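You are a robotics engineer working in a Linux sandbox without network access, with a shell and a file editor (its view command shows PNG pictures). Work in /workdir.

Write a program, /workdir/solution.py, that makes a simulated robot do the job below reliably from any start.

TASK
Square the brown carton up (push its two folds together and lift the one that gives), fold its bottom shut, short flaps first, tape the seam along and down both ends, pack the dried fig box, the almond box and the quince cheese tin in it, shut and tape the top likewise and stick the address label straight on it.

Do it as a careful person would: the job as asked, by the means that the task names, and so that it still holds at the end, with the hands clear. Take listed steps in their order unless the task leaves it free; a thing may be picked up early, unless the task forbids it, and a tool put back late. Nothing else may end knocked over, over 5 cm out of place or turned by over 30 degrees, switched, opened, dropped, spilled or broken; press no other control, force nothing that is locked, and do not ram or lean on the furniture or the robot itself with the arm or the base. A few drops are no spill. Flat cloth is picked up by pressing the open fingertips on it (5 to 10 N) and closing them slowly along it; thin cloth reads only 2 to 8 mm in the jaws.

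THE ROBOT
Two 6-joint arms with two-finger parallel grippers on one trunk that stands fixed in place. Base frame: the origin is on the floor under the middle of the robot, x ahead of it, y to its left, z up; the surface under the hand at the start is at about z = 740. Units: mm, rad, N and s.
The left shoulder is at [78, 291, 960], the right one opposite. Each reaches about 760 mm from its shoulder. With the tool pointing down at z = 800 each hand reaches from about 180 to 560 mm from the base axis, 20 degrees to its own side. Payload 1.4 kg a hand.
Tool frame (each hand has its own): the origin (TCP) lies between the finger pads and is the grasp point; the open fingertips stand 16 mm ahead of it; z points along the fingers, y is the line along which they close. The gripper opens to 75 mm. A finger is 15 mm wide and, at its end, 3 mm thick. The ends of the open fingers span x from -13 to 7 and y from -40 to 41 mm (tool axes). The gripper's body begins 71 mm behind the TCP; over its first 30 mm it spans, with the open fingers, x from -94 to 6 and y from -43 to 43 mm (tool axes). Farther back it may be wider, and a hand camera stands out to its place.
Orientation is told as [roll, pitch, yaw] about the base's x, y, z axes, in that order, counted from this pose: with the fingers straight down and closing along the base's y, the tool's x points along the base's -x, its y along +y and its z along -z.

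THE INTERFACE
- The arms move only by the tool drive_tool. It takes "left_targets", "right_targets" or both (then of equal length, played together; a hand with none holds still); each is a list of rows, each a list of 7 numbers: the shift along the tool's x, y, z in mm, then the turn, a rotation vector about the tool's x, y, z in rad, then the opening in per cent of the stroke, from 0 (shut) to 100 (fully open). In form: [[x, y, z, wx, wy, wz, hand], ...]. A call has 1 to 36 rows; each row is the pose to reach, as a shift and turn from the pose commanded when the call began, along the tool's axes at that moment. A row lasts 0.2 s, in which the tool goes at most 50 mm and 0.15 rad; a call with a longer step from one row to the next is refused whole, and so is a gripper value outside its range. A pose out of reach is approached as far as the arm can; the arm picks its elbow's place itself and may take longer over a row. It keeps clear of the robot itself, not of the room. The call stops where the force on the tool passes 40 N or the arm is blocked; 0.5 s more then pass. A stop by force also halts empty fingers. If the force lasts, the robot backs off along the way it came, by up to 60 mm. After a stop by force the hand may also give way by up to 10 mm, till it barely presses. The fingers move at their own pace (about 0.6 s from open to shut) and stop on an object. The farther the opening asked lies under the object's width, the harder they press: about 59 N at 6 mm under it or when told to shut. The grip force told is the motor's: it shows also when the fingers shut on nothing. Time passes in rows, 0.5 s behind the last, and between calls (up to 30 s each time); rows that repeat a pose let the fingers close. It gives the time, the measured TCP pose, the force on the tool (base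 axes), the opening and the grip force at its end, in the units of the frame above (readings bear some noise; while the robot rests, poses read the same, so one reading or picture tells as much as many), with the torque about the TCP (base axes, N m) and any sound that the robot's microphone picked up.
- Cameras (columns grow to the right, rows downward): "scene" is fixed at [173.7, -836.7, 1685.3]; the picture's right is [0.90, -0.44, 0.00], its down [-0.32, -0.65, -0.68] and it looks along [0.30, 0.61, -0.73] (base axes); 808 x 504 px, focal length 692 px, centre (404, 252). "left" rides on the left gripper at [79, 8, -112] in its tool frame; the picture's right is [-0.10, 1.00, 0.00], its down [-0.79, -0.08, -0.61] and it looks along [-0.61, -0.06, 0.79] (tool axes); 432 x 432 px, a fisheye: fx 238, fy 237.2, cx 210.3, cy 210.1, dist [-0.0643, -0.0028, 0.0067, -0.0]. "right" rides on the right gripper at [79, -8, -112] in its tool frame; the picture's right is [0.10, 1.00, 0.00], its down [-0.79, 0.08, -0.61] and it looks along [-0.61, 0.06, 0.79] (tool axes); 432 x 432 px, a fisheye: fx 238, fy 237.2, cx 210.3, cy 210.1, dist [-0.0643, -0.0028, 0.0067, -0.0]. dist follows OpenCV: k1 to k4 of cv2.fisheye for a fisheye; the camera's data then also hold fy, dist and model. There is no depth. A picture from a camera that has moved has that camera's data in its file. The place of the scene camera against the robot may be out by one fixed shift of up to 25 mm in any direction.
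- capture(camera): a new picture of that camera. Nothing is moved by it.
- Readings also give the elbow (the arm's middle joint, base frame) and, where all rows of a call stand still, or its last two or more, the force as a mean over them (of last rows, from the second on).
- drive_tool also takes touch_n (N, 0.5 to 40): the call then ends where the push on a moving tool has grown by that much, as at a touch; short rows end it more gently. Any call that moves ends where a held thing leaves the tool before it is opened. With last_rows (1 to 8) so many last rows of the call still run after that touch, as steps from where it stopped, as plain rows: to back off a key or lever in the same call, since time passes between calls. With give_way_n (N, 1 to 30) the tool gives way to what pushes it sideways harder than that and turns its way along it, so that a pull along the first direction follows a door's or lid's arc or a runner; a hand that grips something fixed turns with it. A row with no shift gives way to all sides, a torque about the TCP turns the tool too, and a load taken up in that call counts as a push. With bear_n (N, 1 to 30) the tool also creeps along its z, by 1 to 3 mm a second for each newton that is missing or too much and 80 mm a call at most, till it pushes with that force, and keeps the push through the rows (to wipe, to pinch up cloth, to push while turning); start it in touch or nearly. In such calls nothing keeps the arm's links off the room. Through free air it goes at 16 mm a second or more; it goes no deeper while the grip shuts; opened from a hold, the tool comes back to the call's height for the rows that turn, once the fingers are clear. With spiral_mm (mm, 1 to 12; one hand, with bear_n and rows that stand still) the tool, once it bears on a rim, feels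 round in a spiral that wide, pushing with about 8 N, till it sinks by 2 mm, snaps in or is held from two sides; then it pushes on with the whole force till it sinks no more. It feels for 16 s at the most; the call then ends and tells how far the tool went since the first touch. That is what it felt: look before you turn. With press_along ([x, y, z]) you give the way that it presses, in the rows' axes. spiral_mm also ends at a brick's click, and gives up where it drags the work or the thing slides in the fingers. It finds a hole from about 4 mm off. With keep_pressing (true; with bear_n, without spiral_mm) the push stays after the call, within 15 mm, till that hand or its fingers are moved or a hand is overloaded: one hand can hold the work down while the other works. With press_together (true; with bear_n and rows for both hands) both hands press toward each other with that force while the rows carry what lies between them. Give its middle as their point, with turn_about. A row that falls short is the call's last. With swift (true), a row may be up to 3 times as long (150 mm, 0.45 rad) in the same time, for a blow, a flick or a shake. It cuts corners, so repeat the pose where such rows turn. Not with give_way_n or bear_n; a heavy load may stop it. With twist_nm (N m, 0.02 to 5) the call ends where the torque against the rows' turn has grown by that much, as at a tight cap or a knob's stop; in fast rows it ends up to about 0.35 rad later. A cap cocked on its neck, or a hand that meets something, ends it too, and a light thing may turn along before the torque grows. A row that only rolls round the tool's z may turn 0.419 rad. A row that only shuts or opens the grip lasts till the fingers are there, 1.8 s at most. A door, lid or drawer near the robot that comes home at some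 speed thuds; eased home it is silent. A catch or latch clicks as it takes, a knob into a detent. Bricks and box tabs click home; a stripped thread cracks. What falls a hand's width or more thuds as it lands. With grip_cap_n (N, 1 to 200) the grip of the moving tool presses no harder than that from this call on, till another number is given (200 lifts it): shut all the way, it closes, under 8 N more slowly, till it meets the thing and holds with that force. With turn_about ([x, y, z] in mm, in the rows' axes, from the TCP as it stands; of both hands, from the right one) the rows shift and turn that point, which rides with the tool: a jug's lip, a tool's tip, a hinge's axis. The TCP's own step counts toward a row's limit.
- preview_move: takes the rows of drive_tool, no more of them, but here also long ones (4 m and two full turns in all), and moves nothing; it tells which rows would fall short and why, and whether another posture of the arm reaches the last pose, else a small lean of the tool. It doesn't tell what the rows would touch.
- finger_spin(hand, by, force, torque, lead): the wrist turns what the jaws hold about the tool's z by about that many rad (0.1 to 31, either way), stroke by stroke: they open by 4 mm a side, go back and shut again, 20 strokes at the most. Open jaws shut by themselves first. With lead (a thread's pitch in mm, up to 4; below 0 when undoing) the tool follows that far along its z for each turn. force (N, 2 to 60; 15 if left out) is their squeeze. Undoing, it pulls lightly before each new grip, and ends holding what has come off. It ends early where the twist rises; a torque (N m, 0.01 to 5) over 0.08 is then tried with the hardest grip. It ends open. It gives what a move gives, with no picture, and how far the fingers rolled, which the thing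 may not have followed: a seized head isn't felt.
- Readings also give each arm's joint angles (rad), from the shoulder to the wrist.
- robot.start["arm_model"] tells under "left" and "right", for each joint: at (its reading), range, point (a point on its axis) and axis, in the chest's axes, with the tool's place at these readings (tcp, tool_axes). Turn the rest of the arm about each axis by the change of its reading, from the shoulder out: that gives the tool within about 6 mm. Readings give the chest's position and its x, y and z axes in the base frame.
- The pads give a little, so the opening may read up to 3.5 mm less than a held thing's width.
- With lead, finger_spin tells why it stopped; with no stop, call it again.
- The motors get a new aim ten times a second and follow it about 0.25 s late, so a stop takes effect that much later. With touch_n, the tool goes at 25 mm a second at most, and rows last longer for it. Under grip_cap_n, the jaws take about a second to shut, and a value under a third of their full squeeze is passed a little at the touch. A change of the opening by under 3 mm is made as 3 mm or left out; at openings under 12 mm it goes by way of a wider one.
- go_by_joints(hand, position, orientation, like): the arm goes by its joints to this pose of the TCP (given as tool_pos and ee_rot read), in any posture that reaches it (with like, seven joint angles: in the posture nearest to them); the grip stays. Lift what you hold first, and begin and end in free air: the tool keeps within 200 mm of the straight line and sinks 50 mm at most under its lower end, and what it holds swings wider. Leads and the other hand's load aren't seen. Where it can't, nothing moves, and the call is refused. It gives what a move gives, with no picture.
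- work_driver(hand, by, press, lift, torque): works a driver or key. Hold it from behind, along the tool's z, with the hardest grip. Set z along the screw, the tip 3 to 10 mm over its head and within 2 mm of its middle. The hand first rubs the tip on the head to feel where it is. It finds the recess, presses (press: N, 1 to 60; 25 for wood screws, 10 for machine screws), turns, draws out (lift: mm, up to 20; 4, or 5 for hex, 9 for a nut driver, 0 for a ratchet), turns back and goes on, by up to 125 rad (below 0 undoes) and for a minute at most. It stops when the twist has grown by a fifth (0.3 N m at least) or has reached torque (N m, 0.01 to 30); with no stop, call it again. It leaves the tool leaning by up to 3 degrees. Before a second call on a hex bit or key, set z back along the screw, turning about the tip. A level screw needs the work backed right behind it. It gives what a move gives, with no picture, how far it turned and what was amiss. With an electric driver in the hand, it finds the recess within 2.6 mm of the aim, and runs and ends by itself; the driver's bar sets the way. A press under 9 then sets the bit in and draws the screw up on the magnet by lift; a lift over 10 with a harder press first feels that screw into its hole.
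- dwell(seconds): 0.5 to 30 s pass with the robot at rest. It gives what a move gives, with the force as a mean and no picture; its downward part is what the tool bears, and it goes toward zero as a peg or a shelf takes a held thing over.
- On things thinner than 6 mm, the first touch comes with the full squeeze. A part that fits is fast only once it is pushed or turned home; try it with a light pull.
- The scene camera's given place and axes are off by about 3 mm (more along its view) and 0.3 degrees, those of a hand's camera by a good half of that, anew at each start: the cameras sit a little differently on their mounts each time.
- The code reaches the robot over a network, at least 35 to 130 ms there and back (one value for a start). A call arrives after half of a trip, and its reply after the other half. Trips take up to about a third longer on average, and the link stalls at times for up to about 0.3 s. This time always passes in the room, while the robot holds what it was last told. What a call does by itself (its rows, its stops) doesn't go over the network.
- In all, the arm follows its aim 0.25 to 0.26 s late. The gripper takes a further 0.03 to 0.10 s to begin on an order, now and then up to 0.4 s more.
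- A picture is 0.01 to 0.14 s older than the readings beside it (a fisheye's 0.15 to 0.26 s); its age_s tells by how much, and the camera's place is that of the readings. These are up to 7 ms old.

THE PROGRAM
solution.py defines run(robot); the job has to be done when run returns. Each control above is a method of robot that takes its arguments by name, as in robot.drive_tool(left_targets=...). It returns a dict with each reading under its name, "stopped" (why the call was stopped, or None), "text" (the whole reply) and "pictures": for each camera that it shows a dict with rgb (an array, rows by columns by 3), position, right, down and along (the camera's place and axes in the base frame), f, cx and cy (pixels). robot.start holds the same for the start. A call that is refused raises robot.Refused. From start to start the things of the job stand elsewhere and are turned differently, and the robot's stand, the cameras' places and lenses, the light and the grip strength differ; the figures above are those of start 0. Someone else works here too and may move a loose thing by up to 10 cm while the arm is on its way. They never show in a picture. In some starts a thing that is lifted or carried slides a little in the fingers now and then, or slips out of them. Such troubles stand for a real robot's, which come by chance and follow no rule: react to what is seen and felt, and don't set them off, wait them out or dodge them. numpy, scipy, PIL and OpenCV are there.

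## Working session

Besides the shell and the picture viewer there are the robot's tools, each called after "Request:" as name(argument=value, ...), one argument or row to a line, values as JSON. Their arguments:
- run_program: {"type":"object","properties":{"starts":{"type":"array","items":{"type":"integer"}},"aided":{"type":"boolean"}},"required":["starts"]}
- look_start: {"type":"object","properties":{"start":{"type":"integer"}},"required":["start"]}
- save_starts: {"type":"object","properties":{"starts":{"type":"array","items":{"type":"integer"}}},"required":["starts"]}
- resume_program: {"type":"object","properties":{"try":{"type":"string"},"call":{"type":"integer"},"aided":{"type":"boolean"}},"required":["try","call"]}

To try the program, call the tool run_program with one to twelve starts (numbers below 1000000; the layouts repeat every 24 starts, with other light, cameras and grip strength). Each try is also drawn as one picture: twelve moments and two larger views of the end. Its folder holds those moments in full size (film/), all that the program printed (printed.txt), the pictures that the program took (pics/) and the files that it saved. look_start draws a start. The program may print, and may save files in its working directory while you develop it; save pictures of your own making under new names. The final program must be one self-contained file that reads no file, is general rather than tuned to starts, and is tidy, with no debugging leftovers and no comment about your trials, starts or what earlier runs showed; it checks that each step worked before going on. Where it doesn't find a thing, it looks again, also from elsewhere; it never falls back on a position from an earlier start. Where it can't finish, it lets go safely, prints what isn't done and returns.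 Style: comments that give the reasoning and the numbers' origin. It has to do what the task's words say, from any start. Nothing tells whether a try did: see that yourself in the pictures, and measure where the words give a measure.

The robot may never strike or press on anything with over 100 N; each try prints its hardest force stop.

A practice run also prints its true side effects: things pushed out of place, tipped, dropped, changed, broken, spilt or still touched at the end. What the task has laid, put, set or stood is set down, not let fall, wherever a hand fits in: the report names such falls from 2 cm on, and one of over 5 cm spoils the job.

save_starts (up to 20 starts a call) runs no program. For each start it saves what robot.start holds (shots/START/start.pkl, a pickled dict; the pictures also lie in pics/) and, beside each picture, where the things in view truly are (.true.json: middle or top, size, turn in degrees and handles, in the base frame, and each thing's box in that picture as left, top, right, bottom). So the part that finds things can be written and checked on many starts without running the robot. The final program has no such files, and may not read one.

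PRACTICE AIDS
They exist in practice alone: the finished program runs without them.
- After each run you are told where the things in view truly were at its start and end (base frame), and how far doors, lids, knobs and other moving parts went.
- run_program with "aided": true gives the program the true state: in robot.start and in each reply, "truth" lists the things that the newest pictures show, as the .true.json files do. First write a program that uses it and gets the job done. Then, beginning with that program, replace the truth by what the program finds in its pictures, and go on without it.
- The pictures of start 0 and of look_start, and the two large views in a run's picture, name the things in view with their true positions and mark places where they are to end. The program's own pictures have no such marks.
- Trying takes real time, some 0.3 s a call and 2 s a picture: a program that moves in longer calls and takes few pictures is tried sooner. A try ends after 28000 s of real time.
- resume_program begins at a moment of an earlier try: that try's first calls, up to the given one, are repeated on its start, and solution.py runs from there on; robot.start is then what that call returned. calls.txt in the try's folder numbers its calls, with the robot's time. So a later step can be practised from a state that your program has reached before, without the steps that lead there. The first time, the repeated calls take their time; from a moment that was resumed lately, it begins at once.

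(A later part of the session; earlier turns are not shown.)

```bash
cd /workdir && cat src/c_model.py src/h_flaps.py src/i_tape.py
```

```text
# ---------------------------------------------------------------- the carton

# Measured in the pictures: length and width, the board, the flaps, and their creases' heights from the middle.
LONG, SHORT, BOARD, FLAP = 210.0, 150.0, 3.6, 75.0
CREASE = {'near': 55.5, 'left': 52.0, 'far': 55.5, 'right': 52.0}
WALLS = tuple(CREASE)
UP, LOW = 1, -1               # the two ends
SQUARE, FLAT = np.pi / 2, 2 * DEG
LID = 55.5 + BOARD / 2        # from the middle to the outside of the shut long flaps
RIM = 55.5 + FLAP             # from the middle to the edge of the open long flaps


class Carton:
    """Twelve boards. Its axes are the base's when it stands with its long side to the robot; p is its middle.

    skew is the angle at which the far wall has risen over the near one; flaps count inward from open.
    """

    def __init__(self, p, R, skew=SQUARE, flaps=None):
        self.p, self.R, self.skew = np.array(p, float), R, skew
        self.flaps = dict(flaps or {(e, w): 0.0 for e in (UP, LOW) for w in WALLS})

    def but(self, **change):
        return Carton(**{**self.__dict__, **change})

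    def moved(self, xy, yaw):
        """The same carton, standing elsewhere."""
        return self.but(p=vec(*xy, self.p[2]), R=Rz(yaw))

    @property
    def yaw(self):
        return heading(self.R[:, 1]) - np.pi / 2

    def place(self, x, y, z):
        return self.p + self.R @ vec(x, y, z)

    def wall(self, name):
        """Middle, direction along it (leftward or away), outward normal and length of a wall."""
        rise = vec(np.sin(self.skew), -np.cos(self.skew), 0)
        sign = 1 if name in ('far', 'left') else -1
        if name in ('near', 'far'):
            middle, along, out, length = rise * SHORT / 2, Y, X, LONG
        else:
            middle, along, out, length = Y * LONG / 2, rise, np.cross(Z, rise), SHORT
        return self.p + self.R @ (middle + out * BOARD / 2) * sign, self.R @ along, self.R @ out * sign, length

    def on_flap(self, name, angle, radius, lift=0.0, end=UP):
        """A point at this radius from the crease, `lift` off the flap's outer face, with the flap at this angle."""
        middle, _, out, _ = self.wall(name)
        up, c, s = self.R[:, 2] * end, np.cos(angle), np.sin(angle)
        return middle + up * CREASE[name] + (up * c - out * s) * radius + (out * c + up * s) * (lift + BOARD / 2)

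    def panels(self):
        """The boards as boxes: first axis away from the carton's middle, second along the wall."""
        boxes = {}
        for name in WALLS:
            middle, along, out, length = self.wall(name)
            boxes[name] = Box(middle, np.column_stack([self.R[:, 2], along, out]), (2 * CREASE[name], length, BOARD))
            for end in (UP, LOW):
                up, c, s = self.R[:, 2] * end, np.cos(self.flaps[end, name]), np.sin(self.flaps[end, name])
                R = np.column_stack([up * c - out * s, along, out * c + up * s])
                boxes[end, name] = Box(middle + up * CREASE[name] + R[:, 0] * FLAP / 2, R, (FLAP, length - 6, BOARD))
        return boxes

    def boxes(self, without=()):
        return [box for name, box in self.panels().items() if name not in without]

    def bent(self, name, angle):
        return self.but(flaps={**self.flaps, (UP, name): angle})


def standing(xy, yaw, shut_below):
    """A square carton with its upper end open, on its shut bottom or on the edges of its open flaps."""
    flaps = {(e, w): SQUARE * (e == LOW and shut_below) for e in (UP, LOW) for w in WALLS}
    return Carton(vec(*xy, TABLE + (LID if shut_below else RIM)), Rz(yaw), SQUARE, flaps)


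# ---------------------------------------------------------------- folding the flaps

TIP_END = vec(-2, 0, 16)      # middle of the shut fingertips' end face


def spring_back(angle):
    """Where a flap comes to rest after it was bent this far (measured from 50 to 155 degrees)."""
    return max(0.62 * (angle - 10 * DEG), 0)


def flap_hold(c, wall, side, angle=0.0, lean=52 * DEG, off=40, radius=55):
    """A grip on an open flap, 20 mm deep, from a hand that leans along it: upright, it would be out of reach."""
    _, along, out, _ = c.wall(wall)
    edge = c.R[:, 2] * np.cos(angle) - out * np.sin(angle)
    return to(c.on_flap(wall, angle, radius, -BOARD / 2) + along * side * off,
              axes(-edge * np.cos(lean) - along * side * np.sin(lean), along * side))


def shift_open(rig, xy, yaw):
    """Moves the standing carton by one of its open long flaps."""
    def ways(wall, side):
        c = rig.carton
        return [flap_hold(c.moved(c.p[:2] + (xy - c.p[:2]) * t, c.yaw + wrap(yaw - c.yaw) * t), wall, side)
                for t in np.linspace(0, 1, 5)]

    plan = lambda *o: [backed(ways(*o)[0], 65), *ways(*o), backed(ways(*o)[-1], 65)]
    plans = [(*rig.choose(h, [(0, w, SIDE[h]) for w in ('far', 'near')], plan, list(rig.things.values()), other=False), h)
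             for h in HANDS]
    print('shift', plans)
    share, how, hand = max(plans, key=lambda plan: plan[0])
    rig.arm[hand].spot = NOTHING
    rig.travel(hand, backed(ways(*how)[0], 65, 45))
    look(rig, hand, 'flap')
    rig.move(hand, ways(*how)[0], speed=10)
    rig.move(hand, to(gap=0), hold=4)
    rig.move(hand, *[to(p + 5 * Z, R) for p, R, *_ in ways(*how)], ways(*how)[-1], speed=12, turn=0.08, hold=1)
    rig.carton = rig.carton.moved(xy, yaw)
    leave_flap(rig, hand)
    return look(rig, hand, 'shifted')


def leave_flap(rig, hand):
    rig.move(hand, to(gap=40), hold=2)
    rig.move(hand, backed(rig.arm[hand].aim, 65), speed=14)
    rig.arm[hand].spot = TIP


def crease(rig, hand, wall, last):
    """Folds a flap inward with the fingertips on its edge.

    A push on its face would slide the empty carton away. Pressing down on the edge folds it with a force that the
    table takes, and adds the friction for the 1.2 N inward that get it started.
    """
    long = wall in ('near', 'far')

    def way(angle, lean, pitch, camera, off, lift=0.0, down=0.0, inward=0.0, gap=None):
        _, along, out, _ = rig.carton.wall(wall)
        lean = min(lean + angle / 5, max(lean, 20 * DEG))
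        R = rot(out * pitch) @ axes(-Z * np.cos(lean) - out * np.sin(lean), camera * out)
        return tip_at(rig.carton.on_flap(wall, angle, FLAP) + along * off + lift * Z, R, TIP_END, gap,
                      -down * Z - inward * out)

    # The tips' end face holds best on the edge when the hand leans outward a little.
    first = rig.carton.flaps[UP, wall]
    options = [(abs(lean - 14) / 120 + abs(pitch) / 150 + abs(off) / 1500, lean * DEG, pitch * DEG, camera, off)
               for lean, pitch, camera, off in product(range(-26, 27, 5), range(-24, 25, 6), (1, -1),
                                                       (0, -35, 35, -70, 70) if long else (0, -25, 25))]
    # Forces measured on a long flap; a short one is 0.7 times as stiff.
    down = lambda a: (1.0 if long else 0.8) * np.interp(a / DEG, [0, 35, 60, 90], [9, 9, 7.5, 4.5])
    inward = lambda a: np.interp(a / DEG, [0, 15, 60, 90], [0, 1.2, 0.5, 0])
    plan = lambda *o: [way(first, *o, lift=12)] + [way(a, *o, down=down(a)) for a in np.linspace(first, last, 4)]
    giving = [(UP, w) for w in WALLS if w == wall or rig.carton.flaps[UP, w] > 30 * DEG]
    share, how = rig.choose(hand, options, plan, rig.room(giving), 0)
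    print('crease', wall, hand, round(share, 2), np.round(vec(*how[:2]) / DEG), how[2:])
    rig.arm[hand].spot = TIP_END
    rig.travel(hand, way(first, *how, lift=12, gap=0))
    rig.settle(hand)
    first = look(rig, hand, 'edge').flaps[UP, wall]
    rig.move(hand, way(first, *how, lift=1), speed=5, hold=1)
    arc = np.linspace(first, last, int((last - first) / (7 * DEG)) + 2)
    rig.move(hand, *[way(a, *how, down=down(a), inward=inward(a)) for a in arc], speed=6, hold=1)
    show(rig, hand, 'creased'); peek(rig, 'scene', 'creased')
    rest = spring_back(last)
    rig.move(hand, way(last - 10 * DEG, *how, down=2), way((last + rest) / 2, *how, lift=3), way(rest, *how, lift=8),
             way(rest, *how, lift=25), speed=10)
    rig.carton = rig.carton.bent(wall, rest)
    return look(rig, hand, 'free')


def overbend(rig, hand, wall, last=16, dwell=0):
    """Bends a creased short flap on to 160 degrees, so that it comes to rest level and the long ones pass over it.

    One finger pushes it down while the other stands outside the wall; shutting them then leaves the carton in place.
    """
    def way(height, inside, gap, lean, off, down=0.0):
        middle, along, out, _ = rig.carton.wall(wall)
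        R = axes(-Z * np.cos(lean) + along * np.sin(lean), -along)
        return tip_at(middle + Z * (CREASE[wall] + height) + along * off - out * (inside - gap / 2), R, TIP, gap,
                      -down * Z)

    options = [(abs(lean - 4) / 100, lean * DEG, off) for lean, off in product(range(0, 21, 4), range(-40, -9, 5))]
    plan = lambda *o: [way(60, 38, 52, *o), way(-35, 38, 52, *o)]
    share, how = rig.choose(hand, options, plan, rig.room([(UP, wall), wall]), 52, room=10)
    print('overbend', wall, hand, round(share, 2), how)
    rig.arm[hand].spot = TIP
    rig.travel(hand, way(62, 38, 52, *how))
    rig.settle(hand)
    look(rig, hand, 'over')
    rig.move(hand, way(42, 38, 52, *how), way(25, 38, 52, *how, 5), way(0, 38, 52, *how, 6), way(-15, 38, 52, *how, 5),
             way(-35, 38, 42, *how, 3), speed=7, hold=1)
    show(rig, hand, 'down'); peek(rig, hand, 'down')
    rig.move(hand, *[way(-35, gap - 2, gap, *how, 2) for gap in np.linspace(42, last, 5)[1:]], hold=3)
    show(rig, hand, 'squeezed'); print('   grasp', rig.reply[hand + '_grasp_force']); peek(rig, hand, 'squeezed')
    if dwell: rig.wait(dwell)
    rig.move(hand, way(-33, 28, 34, *how, 2), way(-20, 34, 44, *how, 1), way(25, 34, 44, *how), speed=10)
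    rig.carton = rig.carton.bent(wall, SQUARE)
    return look(rig, hand, 'free')


def fold_long(rig, wall):
    """Bends a long flap down in a grip at its end. The push downward keeps the light carton from tipping."""
    def way(angle, side, lean, off, last, down=0.0):
        p, R, *_ = flap_hold(rig.carton, wall, side, angle, lean, off, 60)
        return to(p, R, None, -down * Z)

    first = rig.carton.flaps[UP, wall]
    plan = lambda *o: ([backed(way(first, *o), 55), backed(way(spring_back(o[-1]), *o), 55)]
                       + [way(a, *o, 8) for a in np.linspace(first, o[-1], 5)])
    boxes = rig.room([(UP, w) for w in (wall, 'left', 'right')])
    plans = [(*rig.choose(h, [((85 - last) / 40 + abs(lean - 60) / 200, SIDE[h], lean * DEG, off, last * DEG)
                              for lean, off, last in product(range(45, 81, 5), (70, 85), range(60, 86, 5))],
                          plan, boxes, 10, room=3, other=False), h) for h in HANDS]
    print('long', wall, [(round(s, 2), o[0], round(o[1] / DEG), o[2], round(o[3] / DEG), h) for s, o, h in plans])
    share, how, hand = max(plans, key=lambda plan: plan[0] + plan[1][-1])
    rig.arm[hand].spot = NOTHING
    rig.travel(hand, backed(way(first, *how), 55, 40))
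    first = look(rig, hand, 'flap').flaps[UP, wall]
    rig.move(hand, way(first, *how), speed=10)
    rig.move(hand, to(gap=0), hold=4)
    last = how[-1]
    for a, b in ((first, 25 * DEG), (25 * DEG, 50 * DEG), (50 * DEG, last)):
        rig.move(hand, *[way(t, *how, 8) for t in np.linspace(a, b, 4)], speed=8, turn=0.07, hold=1)
        show(rig, hand, 'long'); peek(rig, hand, 'long')
    rest = spring_back(last)
    rig.move(hand, *[way(t, *how, down) for t, down in zip(np.linspace(last, rest, 4), (6, 4, 2, 0))], speed=8)
    rig.carton = rig.carton.bent(wall, rest)
    rig.move(hand, to(gap=20), hold=2)
    rig.move(hand, backed(rig.arm[hand].aim, 55), speed=14)
    look(rig, hand, 'free')
    return hand


def seam(c):
    """Middle of the lid, and as rows the directions along the seam (leftward), across it (to the robot), and up."""
    along = level(c.yaw + np.pi / 2)
    return c.p + Z * LID, np.array([along, np.cross(Z, along), Z])


def hold_shut(rig):
    """The open left hand comes down on both long flaps and stays, leaning away from where the tape begins."""
    spot = vec(6, 0, 16)

    def way(height, lean, gap=None, down=0.0, off=0):
        middle, (along, across, _) = seam(rig.carton)
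        return tip_at(middle + along * 35 + across * off + Z * height, axes(-Z * np.cos(lean) - along * np.sin(lean), along), spot, gap,
                      -down * Z)

    lean = 33 * DEG
    rig.arm['left'].spot = spot
    off = FLAP / 2 * (np.sin(rig.carton.flaps[UP, 'far']) - np.sin(rig.carton.flaps[UP, 'near']))
    rig.travel('left', way(75, lean, 72, off=off))
    rig.settle('left')
    look(rig, 'left', 'straddle')
    rig.move('left', way(46, lean, off=off), speed=8)
    rig.move('left', way(34, lean, down=6, off=off / 2), way(20, lean, 60, 11), way(8, lean, 40, 13), way(0, lean, down=14),
             speed=4, hold=2)
    show(rig, 'left', 'straddle')
    rig.carton = rig.carton.bent('near', SQUARE).bent('far', SQUARE)
    return look(rig, 'left', 'shut')


# ---------------------------------------------------------------- the tape gun

# The gun's frame, measured in the pictures: origin in the roll's hub, x to its front, z up as it lies on its side.
ROLLER, ROLLER_RADIUS = vec(107, -61, 0), 12.5
HANDLE_Y, HANDLE_WIDTH = -25.0, 22.0
GUN_HEIGHT = TABLE + 29       # of the hub, lying
GUN_BALLS = np.array([(28 * np.cos(a), 28 * np.sin(a), 0, 30) for a in np.arange(7) * 2 * np.pi / 7]
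                     + [(x, HANDLE_Y, 0, 17) for x in (-70, -100, -125, -150, -175)]
                     + [(x, -50, z, 15) for x in (55, 80, 105) for z in (-14, 14)])
# The hand's pose in that frame. The wrist only rolls far enough for taping with its camera toward the gun's front,
# and only reaches the gun where it lies with the camera toward its rear.
CARRY = vec(-95, HANDLE_Y, -6), axes(-Z, -X)
WORK = vec(-80, HANDLE_Y, -6), axes(-Z, X)


def gun_box(pose):
    return Box(pose[0] + pose[1] @ vec(-36.5, -8, 0), pose[1], (310, 130, 58))


def on_gun(pose, grip, above=0.0, gap=None):
    return to(pose[0] + pose[1] @ grip[0] + Z * above, pose[1] @ grip[1], gap)


def carry_gun(rig, grip):
    arm, inside = rig.arm['right'], lambda p: (p - grip[0]) @ grip[1]
    arm.held = np.c_[inside(GUN_BALLS[:, :3]), GUN_BALLS[:, 3]]
    arm.load, arm.spot, arm.width = (5, inside(vec(0, -15, 0))), inside(ROLLER), HANDLE_WIDTH


def take_gun(rig, pose, grip):
    rig.travel('right', on_gun(pose, grip, 70, 50))
    rig.settle('right')
    rig.move('right', on_gun(pose, grip), speed=12, hold=1)
    rig.move('right', to(gap=0), hold=4)
    carry_gun(rig, grip)
    del rig.things['gun']
    rig.move('right', on_gun(pose, grip, 45), speed=10, hold=1)


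def put_gun(rig, pose, grip):
    rig.travel('right', on_gun(pose, grip, 45))
    rig.move('right', on_gun(pose, grip, 2), speed=7)
    rig.arm['right'].empty()
    rig.move('right', to(), hold=1)
    rig.move('right', to(gap=50), hold=2)
    rig.things['gun'] = gun_box(pose)
    rig.move('right', on_gun(pose, grip, 70), speed=20)


def roller_at(c, grip, place, tilt, push=NOTHING):
    """The roller's middle at this place (along, across, above) from the lid's middle; tilt leans the handle ahead."""
    middle, S = seam(c)
    front = -Z * np.cos(tilt) - S[0] * np.sin(tilt)
    G = np.column_stack([front, np.cross(S[1], front), S[1]])
    return to(middle + place @ S + G @ (grip[0] - ROLLER), G @ grip[1], None, push @ S)


def lay_tape(rig):
    """Rolls the tape up the right wall, along the seam and down the left wall, and cuts it there."""
    c, end, r, tail = rig.carton, LONG / 2 + BOARD, ROLLER_RADIUS, 55
    middle, S = seam(c)
    trim = np.zeros(3)

    def roll(*stages, free=(1, 1, 1), speed=5, tag=''):
        """Stages are (along, above, tilt in degrees, push along, push up). The soft arm is corrected where it is free."""
        rig.move('right', *[roller_at(c, WORK, vec(t, 0, z) + trim, tilt * DEG, vec(ahead, 0, up))
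                            for t, z, tilt, ahead, up in stages], speed=speed, turn=0.06, hold=1)
        place = S @ (rig.point('right', rig.arm['right'].spot) - middle)
        error = place - vec(stages[-1][0], 0, stages[-1][1])
        print(f'{tag:6s} t={rig.reply["time"]:.0f} at {np.round(place,1)} err {np.round(error,1)} feel {np.round(S@rig.feel("right"),1)} trim {np.round(trim)}')
        trim[:] = np.clip(trim - 0.8 * error * free, -12, 12)
        return place

    rig.travel('right', roller_at(c, WORK, vec(-end - r - 25, 0, -tail), 0))
    rig.settle('right')
    peek(rig, 'right', 'ready')
    roll((-end - r - 4, -tail, 0, 0, 0), tag='near')
    roll((-end - r, -tail, 0, 3.5, 0), free=(0, 1, 1), tag='press')
    roll((-end - r, -30, 0, 3.5, 0.7), free=(0, 1, 1), tag='up')
    roll((-end - r, -12, 0, 3, 0.7), free=(0, 1, 1), tag='up')
    roll((-end - r, -3, 0, 1.5, 0.7), free=(0, 1, 1), tag='up')
    for k in range(8):
        place = roll((-end - r + 4 * k, min(3 + 4 * k, r), 0, 1.5, 0.5), free=(0, 1, 0), tag='edge')
        if place[0] > -end + 1 or (DRY and k == 3): break
    trim[0] = trim[2] = 0
    peek(rig, 'right', 'edge')
    roll((max(place[0], -end + 4) + 3, r, 0, 1, -2), free=(1, 1, 0), tag='top')
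    for t in (-end + 25, -end + 50, -end + 75):
        roll((t, r, 0, 1, -6), free=(1, 1, 0), tag='top')
    rig.move('left', to(push=NOTHING), to(rig.arm['left'].aim[0] + 35 * Z), speed=10)
    peek(rig, 'left', 'let go')
    rig.travel('left', to(vec(200, 540, 1000), Rz(60 * DEG) @ DOWN))
    for t, tilt, down in ((0, 18, 6), (35, 38, 5.5), (65, 58, 4.5), (end - 14, 84, 3.5)):
        roll((t, r, tilt, 1, -down), free=(1, 1, 0), tag='top')
    peek(rig, 'scene', 'top'); keep(rig, 'end', trim)
    for stages in (((end - 2, r, 86, 1, -2),), ((end + 6, r - 3, 86, 1, -1),), ((end + r, 2, 86, 0.5, -1),), ((end + r, -10, 86, 0, -1),)):
        roll(*stages, free=(0, 1, 0), tag='edge')
    for z, inside in ((-25, 3), (-40, 6), (-tail, 9)):
        roll((end + r - inside, z, 86, -1, -0.7), free=(0, 1, 1), tag='wall')
    peek(rig, 'scene', 'wall'); peek(rig, 'right', 'wall'); keep(rig, 'down', trim)
    for tilt in (60, 48, 40, 32, 24):
        roll((end + r - 9, -tail, tilt, -1, 0), free=(0, 1, 1), tag=f'cut{tilt}')
        if 'snap' in rig.reply.get('heard', ''):
            break
    peek(rig, 'scene', 'cut')
    roll((end + r + 30, -tail, tilt, 0, 0), tag='away')
    peek(rig, 'right', 'away')
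```

```bash
cd /workdir && cat dev/dev.py dev/B dev/L dev/y3.py dev/y4.py dev/fake.py dev/env.py dev/dry.py; cat /tmp/s3.py
```

```text
# ================= dev only
import pickle, contextlib, time as _time
CAL6={'left': {'off': [0.003, 0.01336, -0.00106, 0.05125, 0.0129, -0.01617], 'base': [13.87, 1.57, 0.2], 'eye': [-0.78425, 0.1867, -1.87198, -0.00441, -0.00619, 0.00025]}, 'right': {'off': [0.01306, 0.00241, -0.00057, -0.0752, 0.02708, 0.02859], 'base': [-16.36, -1.68, 5.19], 'eye': [-0.72112, 0.49226, 0.93442, -0.00329, -0.0062, 0.00042]}}
KNOWN={'arm_model','stopped','text','time','chest position','chest axes','pictures','truth','taken','stops so far'}
LOG=dict(log=[],pics=[],marks=[])
def things(t):
    if isinstance(t,dict): t=t.get('things',t)
    return {x['name']:x for x in t or []}
OCREASE={'front':55.5,'back':55.5,'left':52.,'right':52.}; OWALLS=('front','left','back','right'); END={'bottom':-1,'top':1}
class OldCarton:
    """Frame: x from the bottom to the top, y along the front wall toward the left wall, z from front to back.

    The origin is where the middle will be once it is square, fixed to the front wall.
    """

    def __init__(self, p, R, skew=np.pi / 2, flaps=None):
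        self.p, self.R, self.skew = p, R, skew
        self.flaps = dict(flaps or {(e, w): 0.0 for e in END for w in OWALLS})

    def copy(self, **change):
        twin = OldCarton(self.p, self.R, self.skew, self.flaps)
        twin.__dict__.update(change)
        return twin

    def place(self, x, y, z):
        return self.p + self.R @ vec(x, y, z)

    def wall(self, name):
        """Middle, direction along it, outward normal and length of a wall, in the base frame."""
        rise = vec(0, -np.cos(self.skew), np.sin(self.skew))
        a, b = vec(0, LONG / 2, -SHORT / 2), vec(0, -LONG / 2, -SHORT / 2)
        start, end = {'front': (b, a), 'left': (a, a + rise * SHORT), 'back': (a + rise * SHORT, b + rise * SHORT),
                      'right': (b + rise * SHORT, b)}[name]
        along = unit(end - start)
        out = np.cross(along, X)
        return self.p + self.R @ ((start + end + out * BOARD) / 2), self.R @ along, self.R @ out, norm(end - start)

    def hinge(self, end, name):
        """Middle of a flap's crease, the flap's direction when open, and the wall's outward normal."""
        middle, _, out, _ = self.wall(name)
        up = self.R[:, 0] * END[end]
        return middle + up * OCREASE[name], up, out

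    def on_flap(self, end, name, angle, radius, lift=0.0):
        """A point at this radius from the crease, `lift` off the flap's outer face, with the flap at this angle."""
        crease, up, out = self.hinge(end, name)
        c, s = np.cos(angle), np.sin(angle)
        return crease + (up * c - out * s) * radius + (out * c + up * s) * (lift + BOARD / 2)

    def panels(self):
        """The twelve boards as boxes: first axis away from the carton's middle, second along the wall."""
        boxes = {}
        for name in OWALLS:
            middle, along, out, length = self.wall(name)
            boxes[name] = Box(middle, np.column_stack([self.R[:, 0], along, out]), (2 * OCREASE[name], length, BOARD))
            for end in END:
                crease, up, _ = self.hinge(end, name)
                c, s = np.cos(self.flaps[end, name]), np.sin(self.flaps[end, name])
                R = np.column_stack([up * c - out * s, along, out * c + up * s])
                boxes[end, name] = Box(crease + R[:, 0] * FLAP / 2, R, (FLAP, length - 6, BOARD))
        return boxes

    def boxes(self):
        return list(self.panels().values())

def old_carton(T):
    c=OldCarton(np.zeros(3),np.eye(3)); c.known=set()
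    for w in ('right','left','back'):
        t=T.get(f'brown carton {w} wall')
        if t: c.skew=(180-t['now'] if w=='back' else t['now'])*DEG
    A=[];B=[]
    for e in END:
        for w in OWALLS:
            t=T.get(f'brown carton {w} {e} flap')
            if t:
                c.known.add((e,w)); c.flaps[e,w]=t['now']*DEG; A+=[c.hinge(e,w)[0],c.panels()[e,w].centre]; B+=[t['pivot'],t['centre']]
    for w in OWALLS[1:]:
        t=T.get(f'brown carton {w} wall')
        if t: A.append(c.wall(w)[0]); B.append(t['centre'])
    if len(A)<4: return None
    A=np.array(A);B=np.array(B,float); r,_=Rotation.align_vectors(B-B.mean(0),A-A.mean(0)); c.R=r.as_matrix(); c.p=B.mean(0)-c.R@A.mean(0)
    return c
def true_carton(T,like=None):
    "new-frame carton; labelled as near to `like` as can be"
    o=old_carton(T or {})
    if o is None: return None
    L=like.R if like else (np.eye(3) if abs(o.R[2,0])>.7 else Ry(-np.pi/2))
    Rs=[np.column_stack([np.cross(o.R[:,1]*sy,o.R[:,0]*sz),o.R[:,1]*sy,o.R[:,0]*sz]) for sy in(1,-1) for sz in(1,-1)]
    R=max(Rs,key=lambda R:np.trace(L.T@R)); f,b=o.wall('front')[0],o.wall('back')[0]; d=R.T@(b-f); d*=np.sign(d[0])
    c=Carton((f+b)/2,R,np.arctan2(d[0]-BOARD,-d[1]),like.flaps if like else None); c.known=set()
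    for w in WALLS:
        ow=min(OWALLS,key=lambda k:norm(o.wall(k)[0]-c.wall(w)[0]))
        for e in (UP,LOW):
            oe='top' if (o.R[:,0]@R[:,2])*e>0 else 'bottom'
            if (oe,ow) in o.known: c.flaps[e,w]=o.flaps[oe,ow]; c.known.add((e,w))
    known=c.known; del c.known; true_carton.known=known
    return c
def tell(c,known=None):
    if c is None: return '-'
    f=lambda e:' '.join(f"{w[0]}{c.flaps[e,w]/DEG:.0f}" if known is None or (e,w) in known else w[0]+'?' for w in WALLS)
    tilt=np.arccos(np.clip(c.R[2,2],-1,1))/DEG
    return f"c={np.round(c.p).astype(int)} yaw {c.yaw/DEG:.1f} skew {c.skew/DEG:.0f}"+(f" tilt {tilt:.0f} z{np.round(c.R[:,2],2)}" if tilt>1.5 else '')+f" UP {f(UP)} LOW {f(LOW)}"
def brief(t,like=None):
    c=true_carton(things(t),like); return tell(c,true_carton.known if c else None)
class Spy:
    """wraps the robot: logs every call"""
    def __init__(s,robot): s.robot=robot; s.start=robot.start; s.Refused=robot.Refused; s.n=0; s.truth=robot.start.get('truth')
    def __getattr__(s,name):
        def call(**kw):
            r=getattr(s.robot,name)(**kw); s.n+=1
            LOG['log'].append(dict(name=name,n=s.n,r={k:v for k,v in r.items() if k not in('pictures','truth')},kw={k:v for k,v in kw.items() if 'targets' not in k}))
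            for k in r:
                if (k not in KNOWN and not k.startswith(('left','right','stopped'))) or 'short' in k: print(f'   >> #{s.n} t={r.get("time",0):.0f}',k,':',str(r[k])[:200])
            if r.get('stopped'): print(f'   STOP #{s.n}',r['stopped'][:70 if 'as was asked' in r['stopped'] else 260])
            if name=='capture': s.truth=r.get('truth')
            return r
        return call
def show(g,h,tag=''):
    p,R=g.at(h); a=g.arm[h]; c,Q=a.aim; s=a.spot
    print(f"{tag:8s} t={g.reply['time']:.0f} {h[0]} spot {np.round(p+R@s)} err {np.round(p+R@s-c-Q@s,1)} {np.round(rotvec(R@Q.T)/DEG,1)} F {np.round(g.reply.get(h+'_mean force',g.reply[h+'_wrist_force']),1)} w {g.opening(h)}")
def peek(g,cam,tag='',quiet=False):
    r=g.robot.capture(camera=cam); p=dict(r['pictures'][cam],cam=cam,tag=tag,truth=r.get('truth'),at={h:g.at(h) for h in HANDS},q={h:g.posture(h) for h in HANDS},n=g.robot.n,prior=g.carton and dict(g.carton.__dict__),gap={h:g.opening(h) for h in HANDS})
    if cam!='scene':
        p0,Q0=g.read(cam); q,R=g.at(cam); e=g.arm[cam].eye; q=q+R@e[:3]; Q=R@rot(e[3:])@Q0.T
        p.update(position=Q@(p['position']-p0)+q,right=Q@p['right'],down=Q@p['down'],along=Q@p['along'])
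    LOG['pics'].append(p)
    if not quiet: print(f"   [{len(LOG['pics'])-1} {tag}]",brief(p['truth'],g.carton))
    return things(p['truth'])
def mark(g,name,extra=None):
    st=pickle.dumps(dict(arm={h:g.arm[h].__dict__ for h in HANDS},extra=extra)); LOG['marks'].append((name,g.robot.n,st)); print(f'== mark {name} call {g.robot.n} t={g.reply["time"]:.0f}')
def run(robot):
    np.set_printoptions(suppress=True,precision=2,linewidth=200)
    spy=Spy(robot); spy.n=N0
    with open('log.txt','w') as f, contextlib.redirect_stdout(f):
        try: exp(spy,pickle.loads(ST) if ST else None)
        except Exception:
            import traceback; traceback.print_exc(file=f)
        finally: pickle.dump(LOG,open('log.pkl','wb'))
def keep(g,name,more=None): mark(g,name,dict(c=g.carton.__dict__,things={k:b.__dict__ for k,b in g.things.items()},more=more))
def restore(robot,st):
    g=Rig(robot); g.things={'fig':Box((418,396,758),Rz(10*DEG),(100,52,36)),'almond':Box((417,288,757),Rz(-80*DEG),(85,50,34)),'tin':Box((385,-385,762),np.eye(3),(52,52,44)),'feeder':Box((610,200,779),np.eye(3),(145,120,78)),'gun':Box((514,-466,769),Rz(10*DEG),(310,130,58)),'leaflet':Box((950,-50,870),np.eye(3),(260,440,265))}
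    if st:
        for h in HANDS: g.arm[h].__dict__.update(st['arm'][h])
        e=st['extra']; g.more=e.get('more')
        if 'things' in e:
            g.carton=Carton(**e['c'])
            for k,v in e['things'].items(): g.things[k]=Box(v['centre'],v['R'],v['half']*2)
            for k in set(g.things)-set(e['things']): del g.things[k]
    else:
        for h in HANDS:
            a=g.arm[h]; a.offset,a.shift,a.eye=(np.array(CAL6[h][k]) for k in('off','base','eye')); a.aim=g.at(h)
    return g
DRY=False
def look(g,cam='scene',tag=''):
    T=peek(g,cam,tag); c=true_carton(T,g.carton) if T else None
    g.carton=c or g.carton; return g.carton
HOME={'left':to(vec(300,300,1000),DOWN),'right':to(vec(300,-330,1000),DOWN)}
#!/bin/bash
cd /workdir; dev/b.sh $1 $2 $3 && python3 dev/fake.py 2>&1 | cut -c1-200 | tail -${4:-40}
#!/bin/bash
cat $(ls -d /workdir/runs/* | tail -1)/log.txt | cut -c1-${1:-220}
def gun_truth(T):
    t=T['red tape gun']; R=Rz(t['yaw']*DEG); return vec(*t['centre'])+R@vec(36.5,8,0),R
def inhand(g,grip):
    T=peek(g,'right','held',True); t=T.get('red tape gun')
    if not t: return 0
    P,R=g.at('right'); c=(vec(*t['centre'])-P)@R-(vec(-36.5,-8,0)-grip[0])@grip[1]; h=(vec(*t['handles'][0])-P)@R-(vec(-130,-25,0)-grip[0])@grip[1]
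    print('in hand: centre',np.round(c),'handle',np.round(h),t.get('tilt')); return abs(c[2])
def exp(robot,st):
    g=restore(robot,st); g.wait(3)
    pose=(vec(514,-466,769)+Rz(10*DEG)@vec(36.5,8,0),Rz(10*DEG)); take_gun(g,pose,CARRY); inhand(g,CARRY)
    R=Rz(62*DEG); pose2=(vec(450,-510,769)-R@vec(-105,-25,0),R); put_gun(g,pose2,CARRY)
    for k in range(3):
        T=peek(g,'right','put',True)
        if 'red tape gun' in T: print(pose2[0]); pose2=gun_truth(T); print(pose2[0],heading(pose2[1][:,0])/DEG)
        take_gun(g,pose2,WORK)
        if inhand(g,WORK)<10: break
        put_gun(g,pose2,WORK)
    keep(g,'gun')
    lay_tape(g); inhand(g,WORK); put_gun(g,pose2,WORK); keep(g,'taped')
    mid,S=seam(g.carton)
    g.travel('left',tip_at(mid+S[0]*190+Z*20,axes(-S[0]*.7-Z*.7,-Z),gap=75)); look(g,'left','left end')
    g.travel('right',tip_at(mid-S[0]*190+Z*0,axes(S[0]*.6-Z*.7+X*.3,-Y),gap=75)); peek(g,'right','right end')
def exp(robot,st):
    g=restore(robot,st); c=g.carton; end=LONG/2+BOARD; r=12.5; middle,S=seam(c)
    def roll(*stages,tag='',hold=1):
        g.move('right',*[roller_at(c,WORK,vec(t,0,z),tilt*DEG,vec(a,0,u)) for t,z,tilt,a,u in stages],speed=5,turn=.06,hold=hold)
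        R=g.at('right')[1]@g.arm['right'].aim[1].T
        print(tag,f't={g.reply["time"]:.0f}',np.round(S@(g.point('right',g.arm['right'].spot)-middle),1),'rot',np.round(S@rotvec(R)/DEG,1),'feel',np.round(S@g.feel('right'),1),'M',g.reply['right_moment'])
    g.travel('right',roller_at(c,WORK,vec(-end-r-25,0,-50),0)); g.settle('right')
    for F in (3.5,4.5,6,8):
        roll((-end-r,-55,0,0,0),tag='touch'); roll((-end-r+4,-55,0,F,0),tag=f'F{F}',hold=3); look(g,'scene',f'{F}')
        roll((-end-r+4,-20,0,F,.5),tag='up'); roll((-end-r,-20,0,0,0),(-end-r-25,-20,0,0,0),tag='off'); look(g,'scene',f'{F} off')
        roll((-end-r-25,-55,0,0,0))
# offline stand-in for the robot: follows commands exactly; reports arm-arm and reach problems
import sys,pickle,numpy as np
src=open('/workdir/solution.py').read(); ns={}; exec(src,ns); globals().update(ns)
class Fake:
    Refused=RuntimeError
    def __init__(s):
        s.start=pickle.load(open('/workdir/shots/6/start.pkl','rb')); s.r={k:v for k,v in s.start.items()}
        if ns['ST']:
            st=pickle.loads(ns['ST'])
            for h in HANDS: s.put(h,*st['arm'][h]['sent'])
            s.start=dict(s.r)
    def put(s,h,p,R): s.r[h+'_tool_pos']=list(p); s.r[h+'_ee_rot']=list(Rotation.from_matrix(R@DOWN).as_euler('xyz'))
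    def drive_tool(s,**kw):
        for h in HANDS:
            t=kw.get(h+'_targets')
            if t is None: continue
            t=np.array(t); d=np.diff(np.vstack([np.zeros(7),t]),axis=0)
            if np.linalg.norm(d[:,:3],axis=1).max()>50 or np.linalg.norm(d[:,3:6],axis=1).max()>.15: print('TOO LONG ROW',h,np.linalg.norm(d[:,:3],axis=1).max(),np.linalg.norm(d[:,3:6],axis=1).max())
            e=s.r[h+'_ee_rot']; R=Rz(e[2])@Ry(e[1])@Rx(e[0])@DOWN; s.put(h,s.r[h+'_tool_pos']+R@t[-1,:3],R@rot(t[-1,3:6])); n=len(t); s.r[h+'_grip_width']=t[-1,6]*.75
        s.r['time']+=n*.2+.6; s.r['stopped']=None; return dict(s.r)
    def dwell(s,seconds): s.r['time']+=seconds; return dict(s.r)
    def capture(s,camera): return dict(s.r,truth=None)
play=ns['Rig'].play
def checked(g,rows,**kw):
    q={h:g.arm[h].joints(np.array([r[0] for r in rows[h]]),np.array([r[1] for r in rows[h]])) if h in rows else g.arm[h].joints(*g.arm[h].aim) for h in HANDS}
    b={h:g.arm[h].balls(q[h],rows[h][-1][2] if h in rows else None) for h in HANDS}; ap=apart(b['left'],b['right'])
    m={h[0]:round(g.arm[h].reach(np.array([r[0] for r in rows[h]]),np.array([r[1] for r in rows[h]])),2) for h in rows}
    ob={h[0]:round(clear_of(b[h],list(g.things.values()))) for h in rows}
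    if ap<15 or min(m.values())<.12 or min(ob.values())<10: print(f'   !! t={g.reply["time"]:.0f} apart {ap:.0f} reach {m} obst {ob}',file=sys.stdout)
    return play(g,rows,**kw)
ns['Rig'].play=checked; ns['DRY']=True
np.set_printoptions(suppress=True,precision=2,linewidth=200)
ns['peek']=lambda *a,**k:{}; ns['show']=lambda *a,**k:None
spy=ns['Spy'](Fake()); ns['exp'](spy,pickle.loads(ns['ST']) if ns['ST'] else None)
import glob
for f in sorted(glob.glob('/workdir/src/[a-w]*.py'))+['/workdir/dev/dev.py']: exec(open(f).read())
np.set_printoptions(suppress=True,precision=2,linewidth=200)
# dry run: prints IK margins only
import sys,re
src=open('/workdir/solution.py').read(); exec(src[:src.index('def run(robot)')])
exec(open('/workdir/dev/env.py').read())
class G: pass
g=G(); g.arm={h:Arm(h) for h in HANDS}; A=g.arm['right']; Lf=g.arm['left']
a=LONG/2+BOARD; r=12.5; rng=np.random.default_rng(0)
def ways(c,T,grip):
    pts=[(-a-r-20,-55,0,0,0),(-a-r,-55,0,5,0),(-a,r,0,1,-3),(-30,r,0,1,-6),(40,r,45,1,-6),(a+r+30,-55,30,0,0),(a+r+5,0,T,0,0),(a+r,-15,T,-5,0),(a+r,-50,T,-5,0)]
    return [roller_at(c,grip,vec(t,0,z),th*DEG,vec(ft,0,fz)) for t,z,th,ft,fz in pts]
for shut in (False,True):
  for x,y,yaw in ((420,-50,10),(420,-150,10),(420,-220,10),(420,40,10),(460,-50,20),(460,-150,20),(460,-50,30),(460,-150,30)):
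    c=standing((x,y),yaw*DEG,shut); s=f'{shut} {x} {y} {yaw}:'
    for lam in (0,-20):
        grip=vec(-80,-25,-6),Ry(-lam*DEG)@axes(-Z,X); carry_gun(g,grip)
        W=ways(c,88,grip); m=[A.reach(w[0],w[1],w[3]) for w in W]; q=A.joints(np.array([w[0] for w in W]),np.array([w[1] for w in W])); B=A.balls(q,22)
        st=(STAND.distance(B[0])-B[1])[...,-9:].min()
        mid,S=seam(c)
        def ev(v):
            at,off,lx,ly,ty=v
            if abs(at)>95 or abs(off)>62 or np.hypot(lx,ly)>40: return -1e3
            R=rot(vec(lx,ly,0)*DEG)@Rz(ty*DEG)@DOWN; w=tip_at(mid+S[0]*at+S[1]*off,R); mm=Lf.reach(w[0],w[1],-12*Z)
            if mm<.1: return -500+mm
            bl=Lf.balls(Lf.joints(w[0],w[1]),10); return apart(bl,(B[0][6:],B[1]))
        V=rng.uniform([-95,-60,-35,-35,-150],[95,60,35,35,120],(150,5)); best=max(((ev(v),tuple(v)) for v in V))
        for k in range(200):
            v=np.array(best[1])+rng.normal(0,1,5)*[15,12,6,6,15]; best=max(best,(ev(v),tuple(v)))
        s+=f'  lam{lam} m {min(m):.2f}@{np.argmin(m)} stand {st:.0f} hold {best[0]:.0f} {np.round(best[1]).astype(int)}'
    print(s,flush=True)
```

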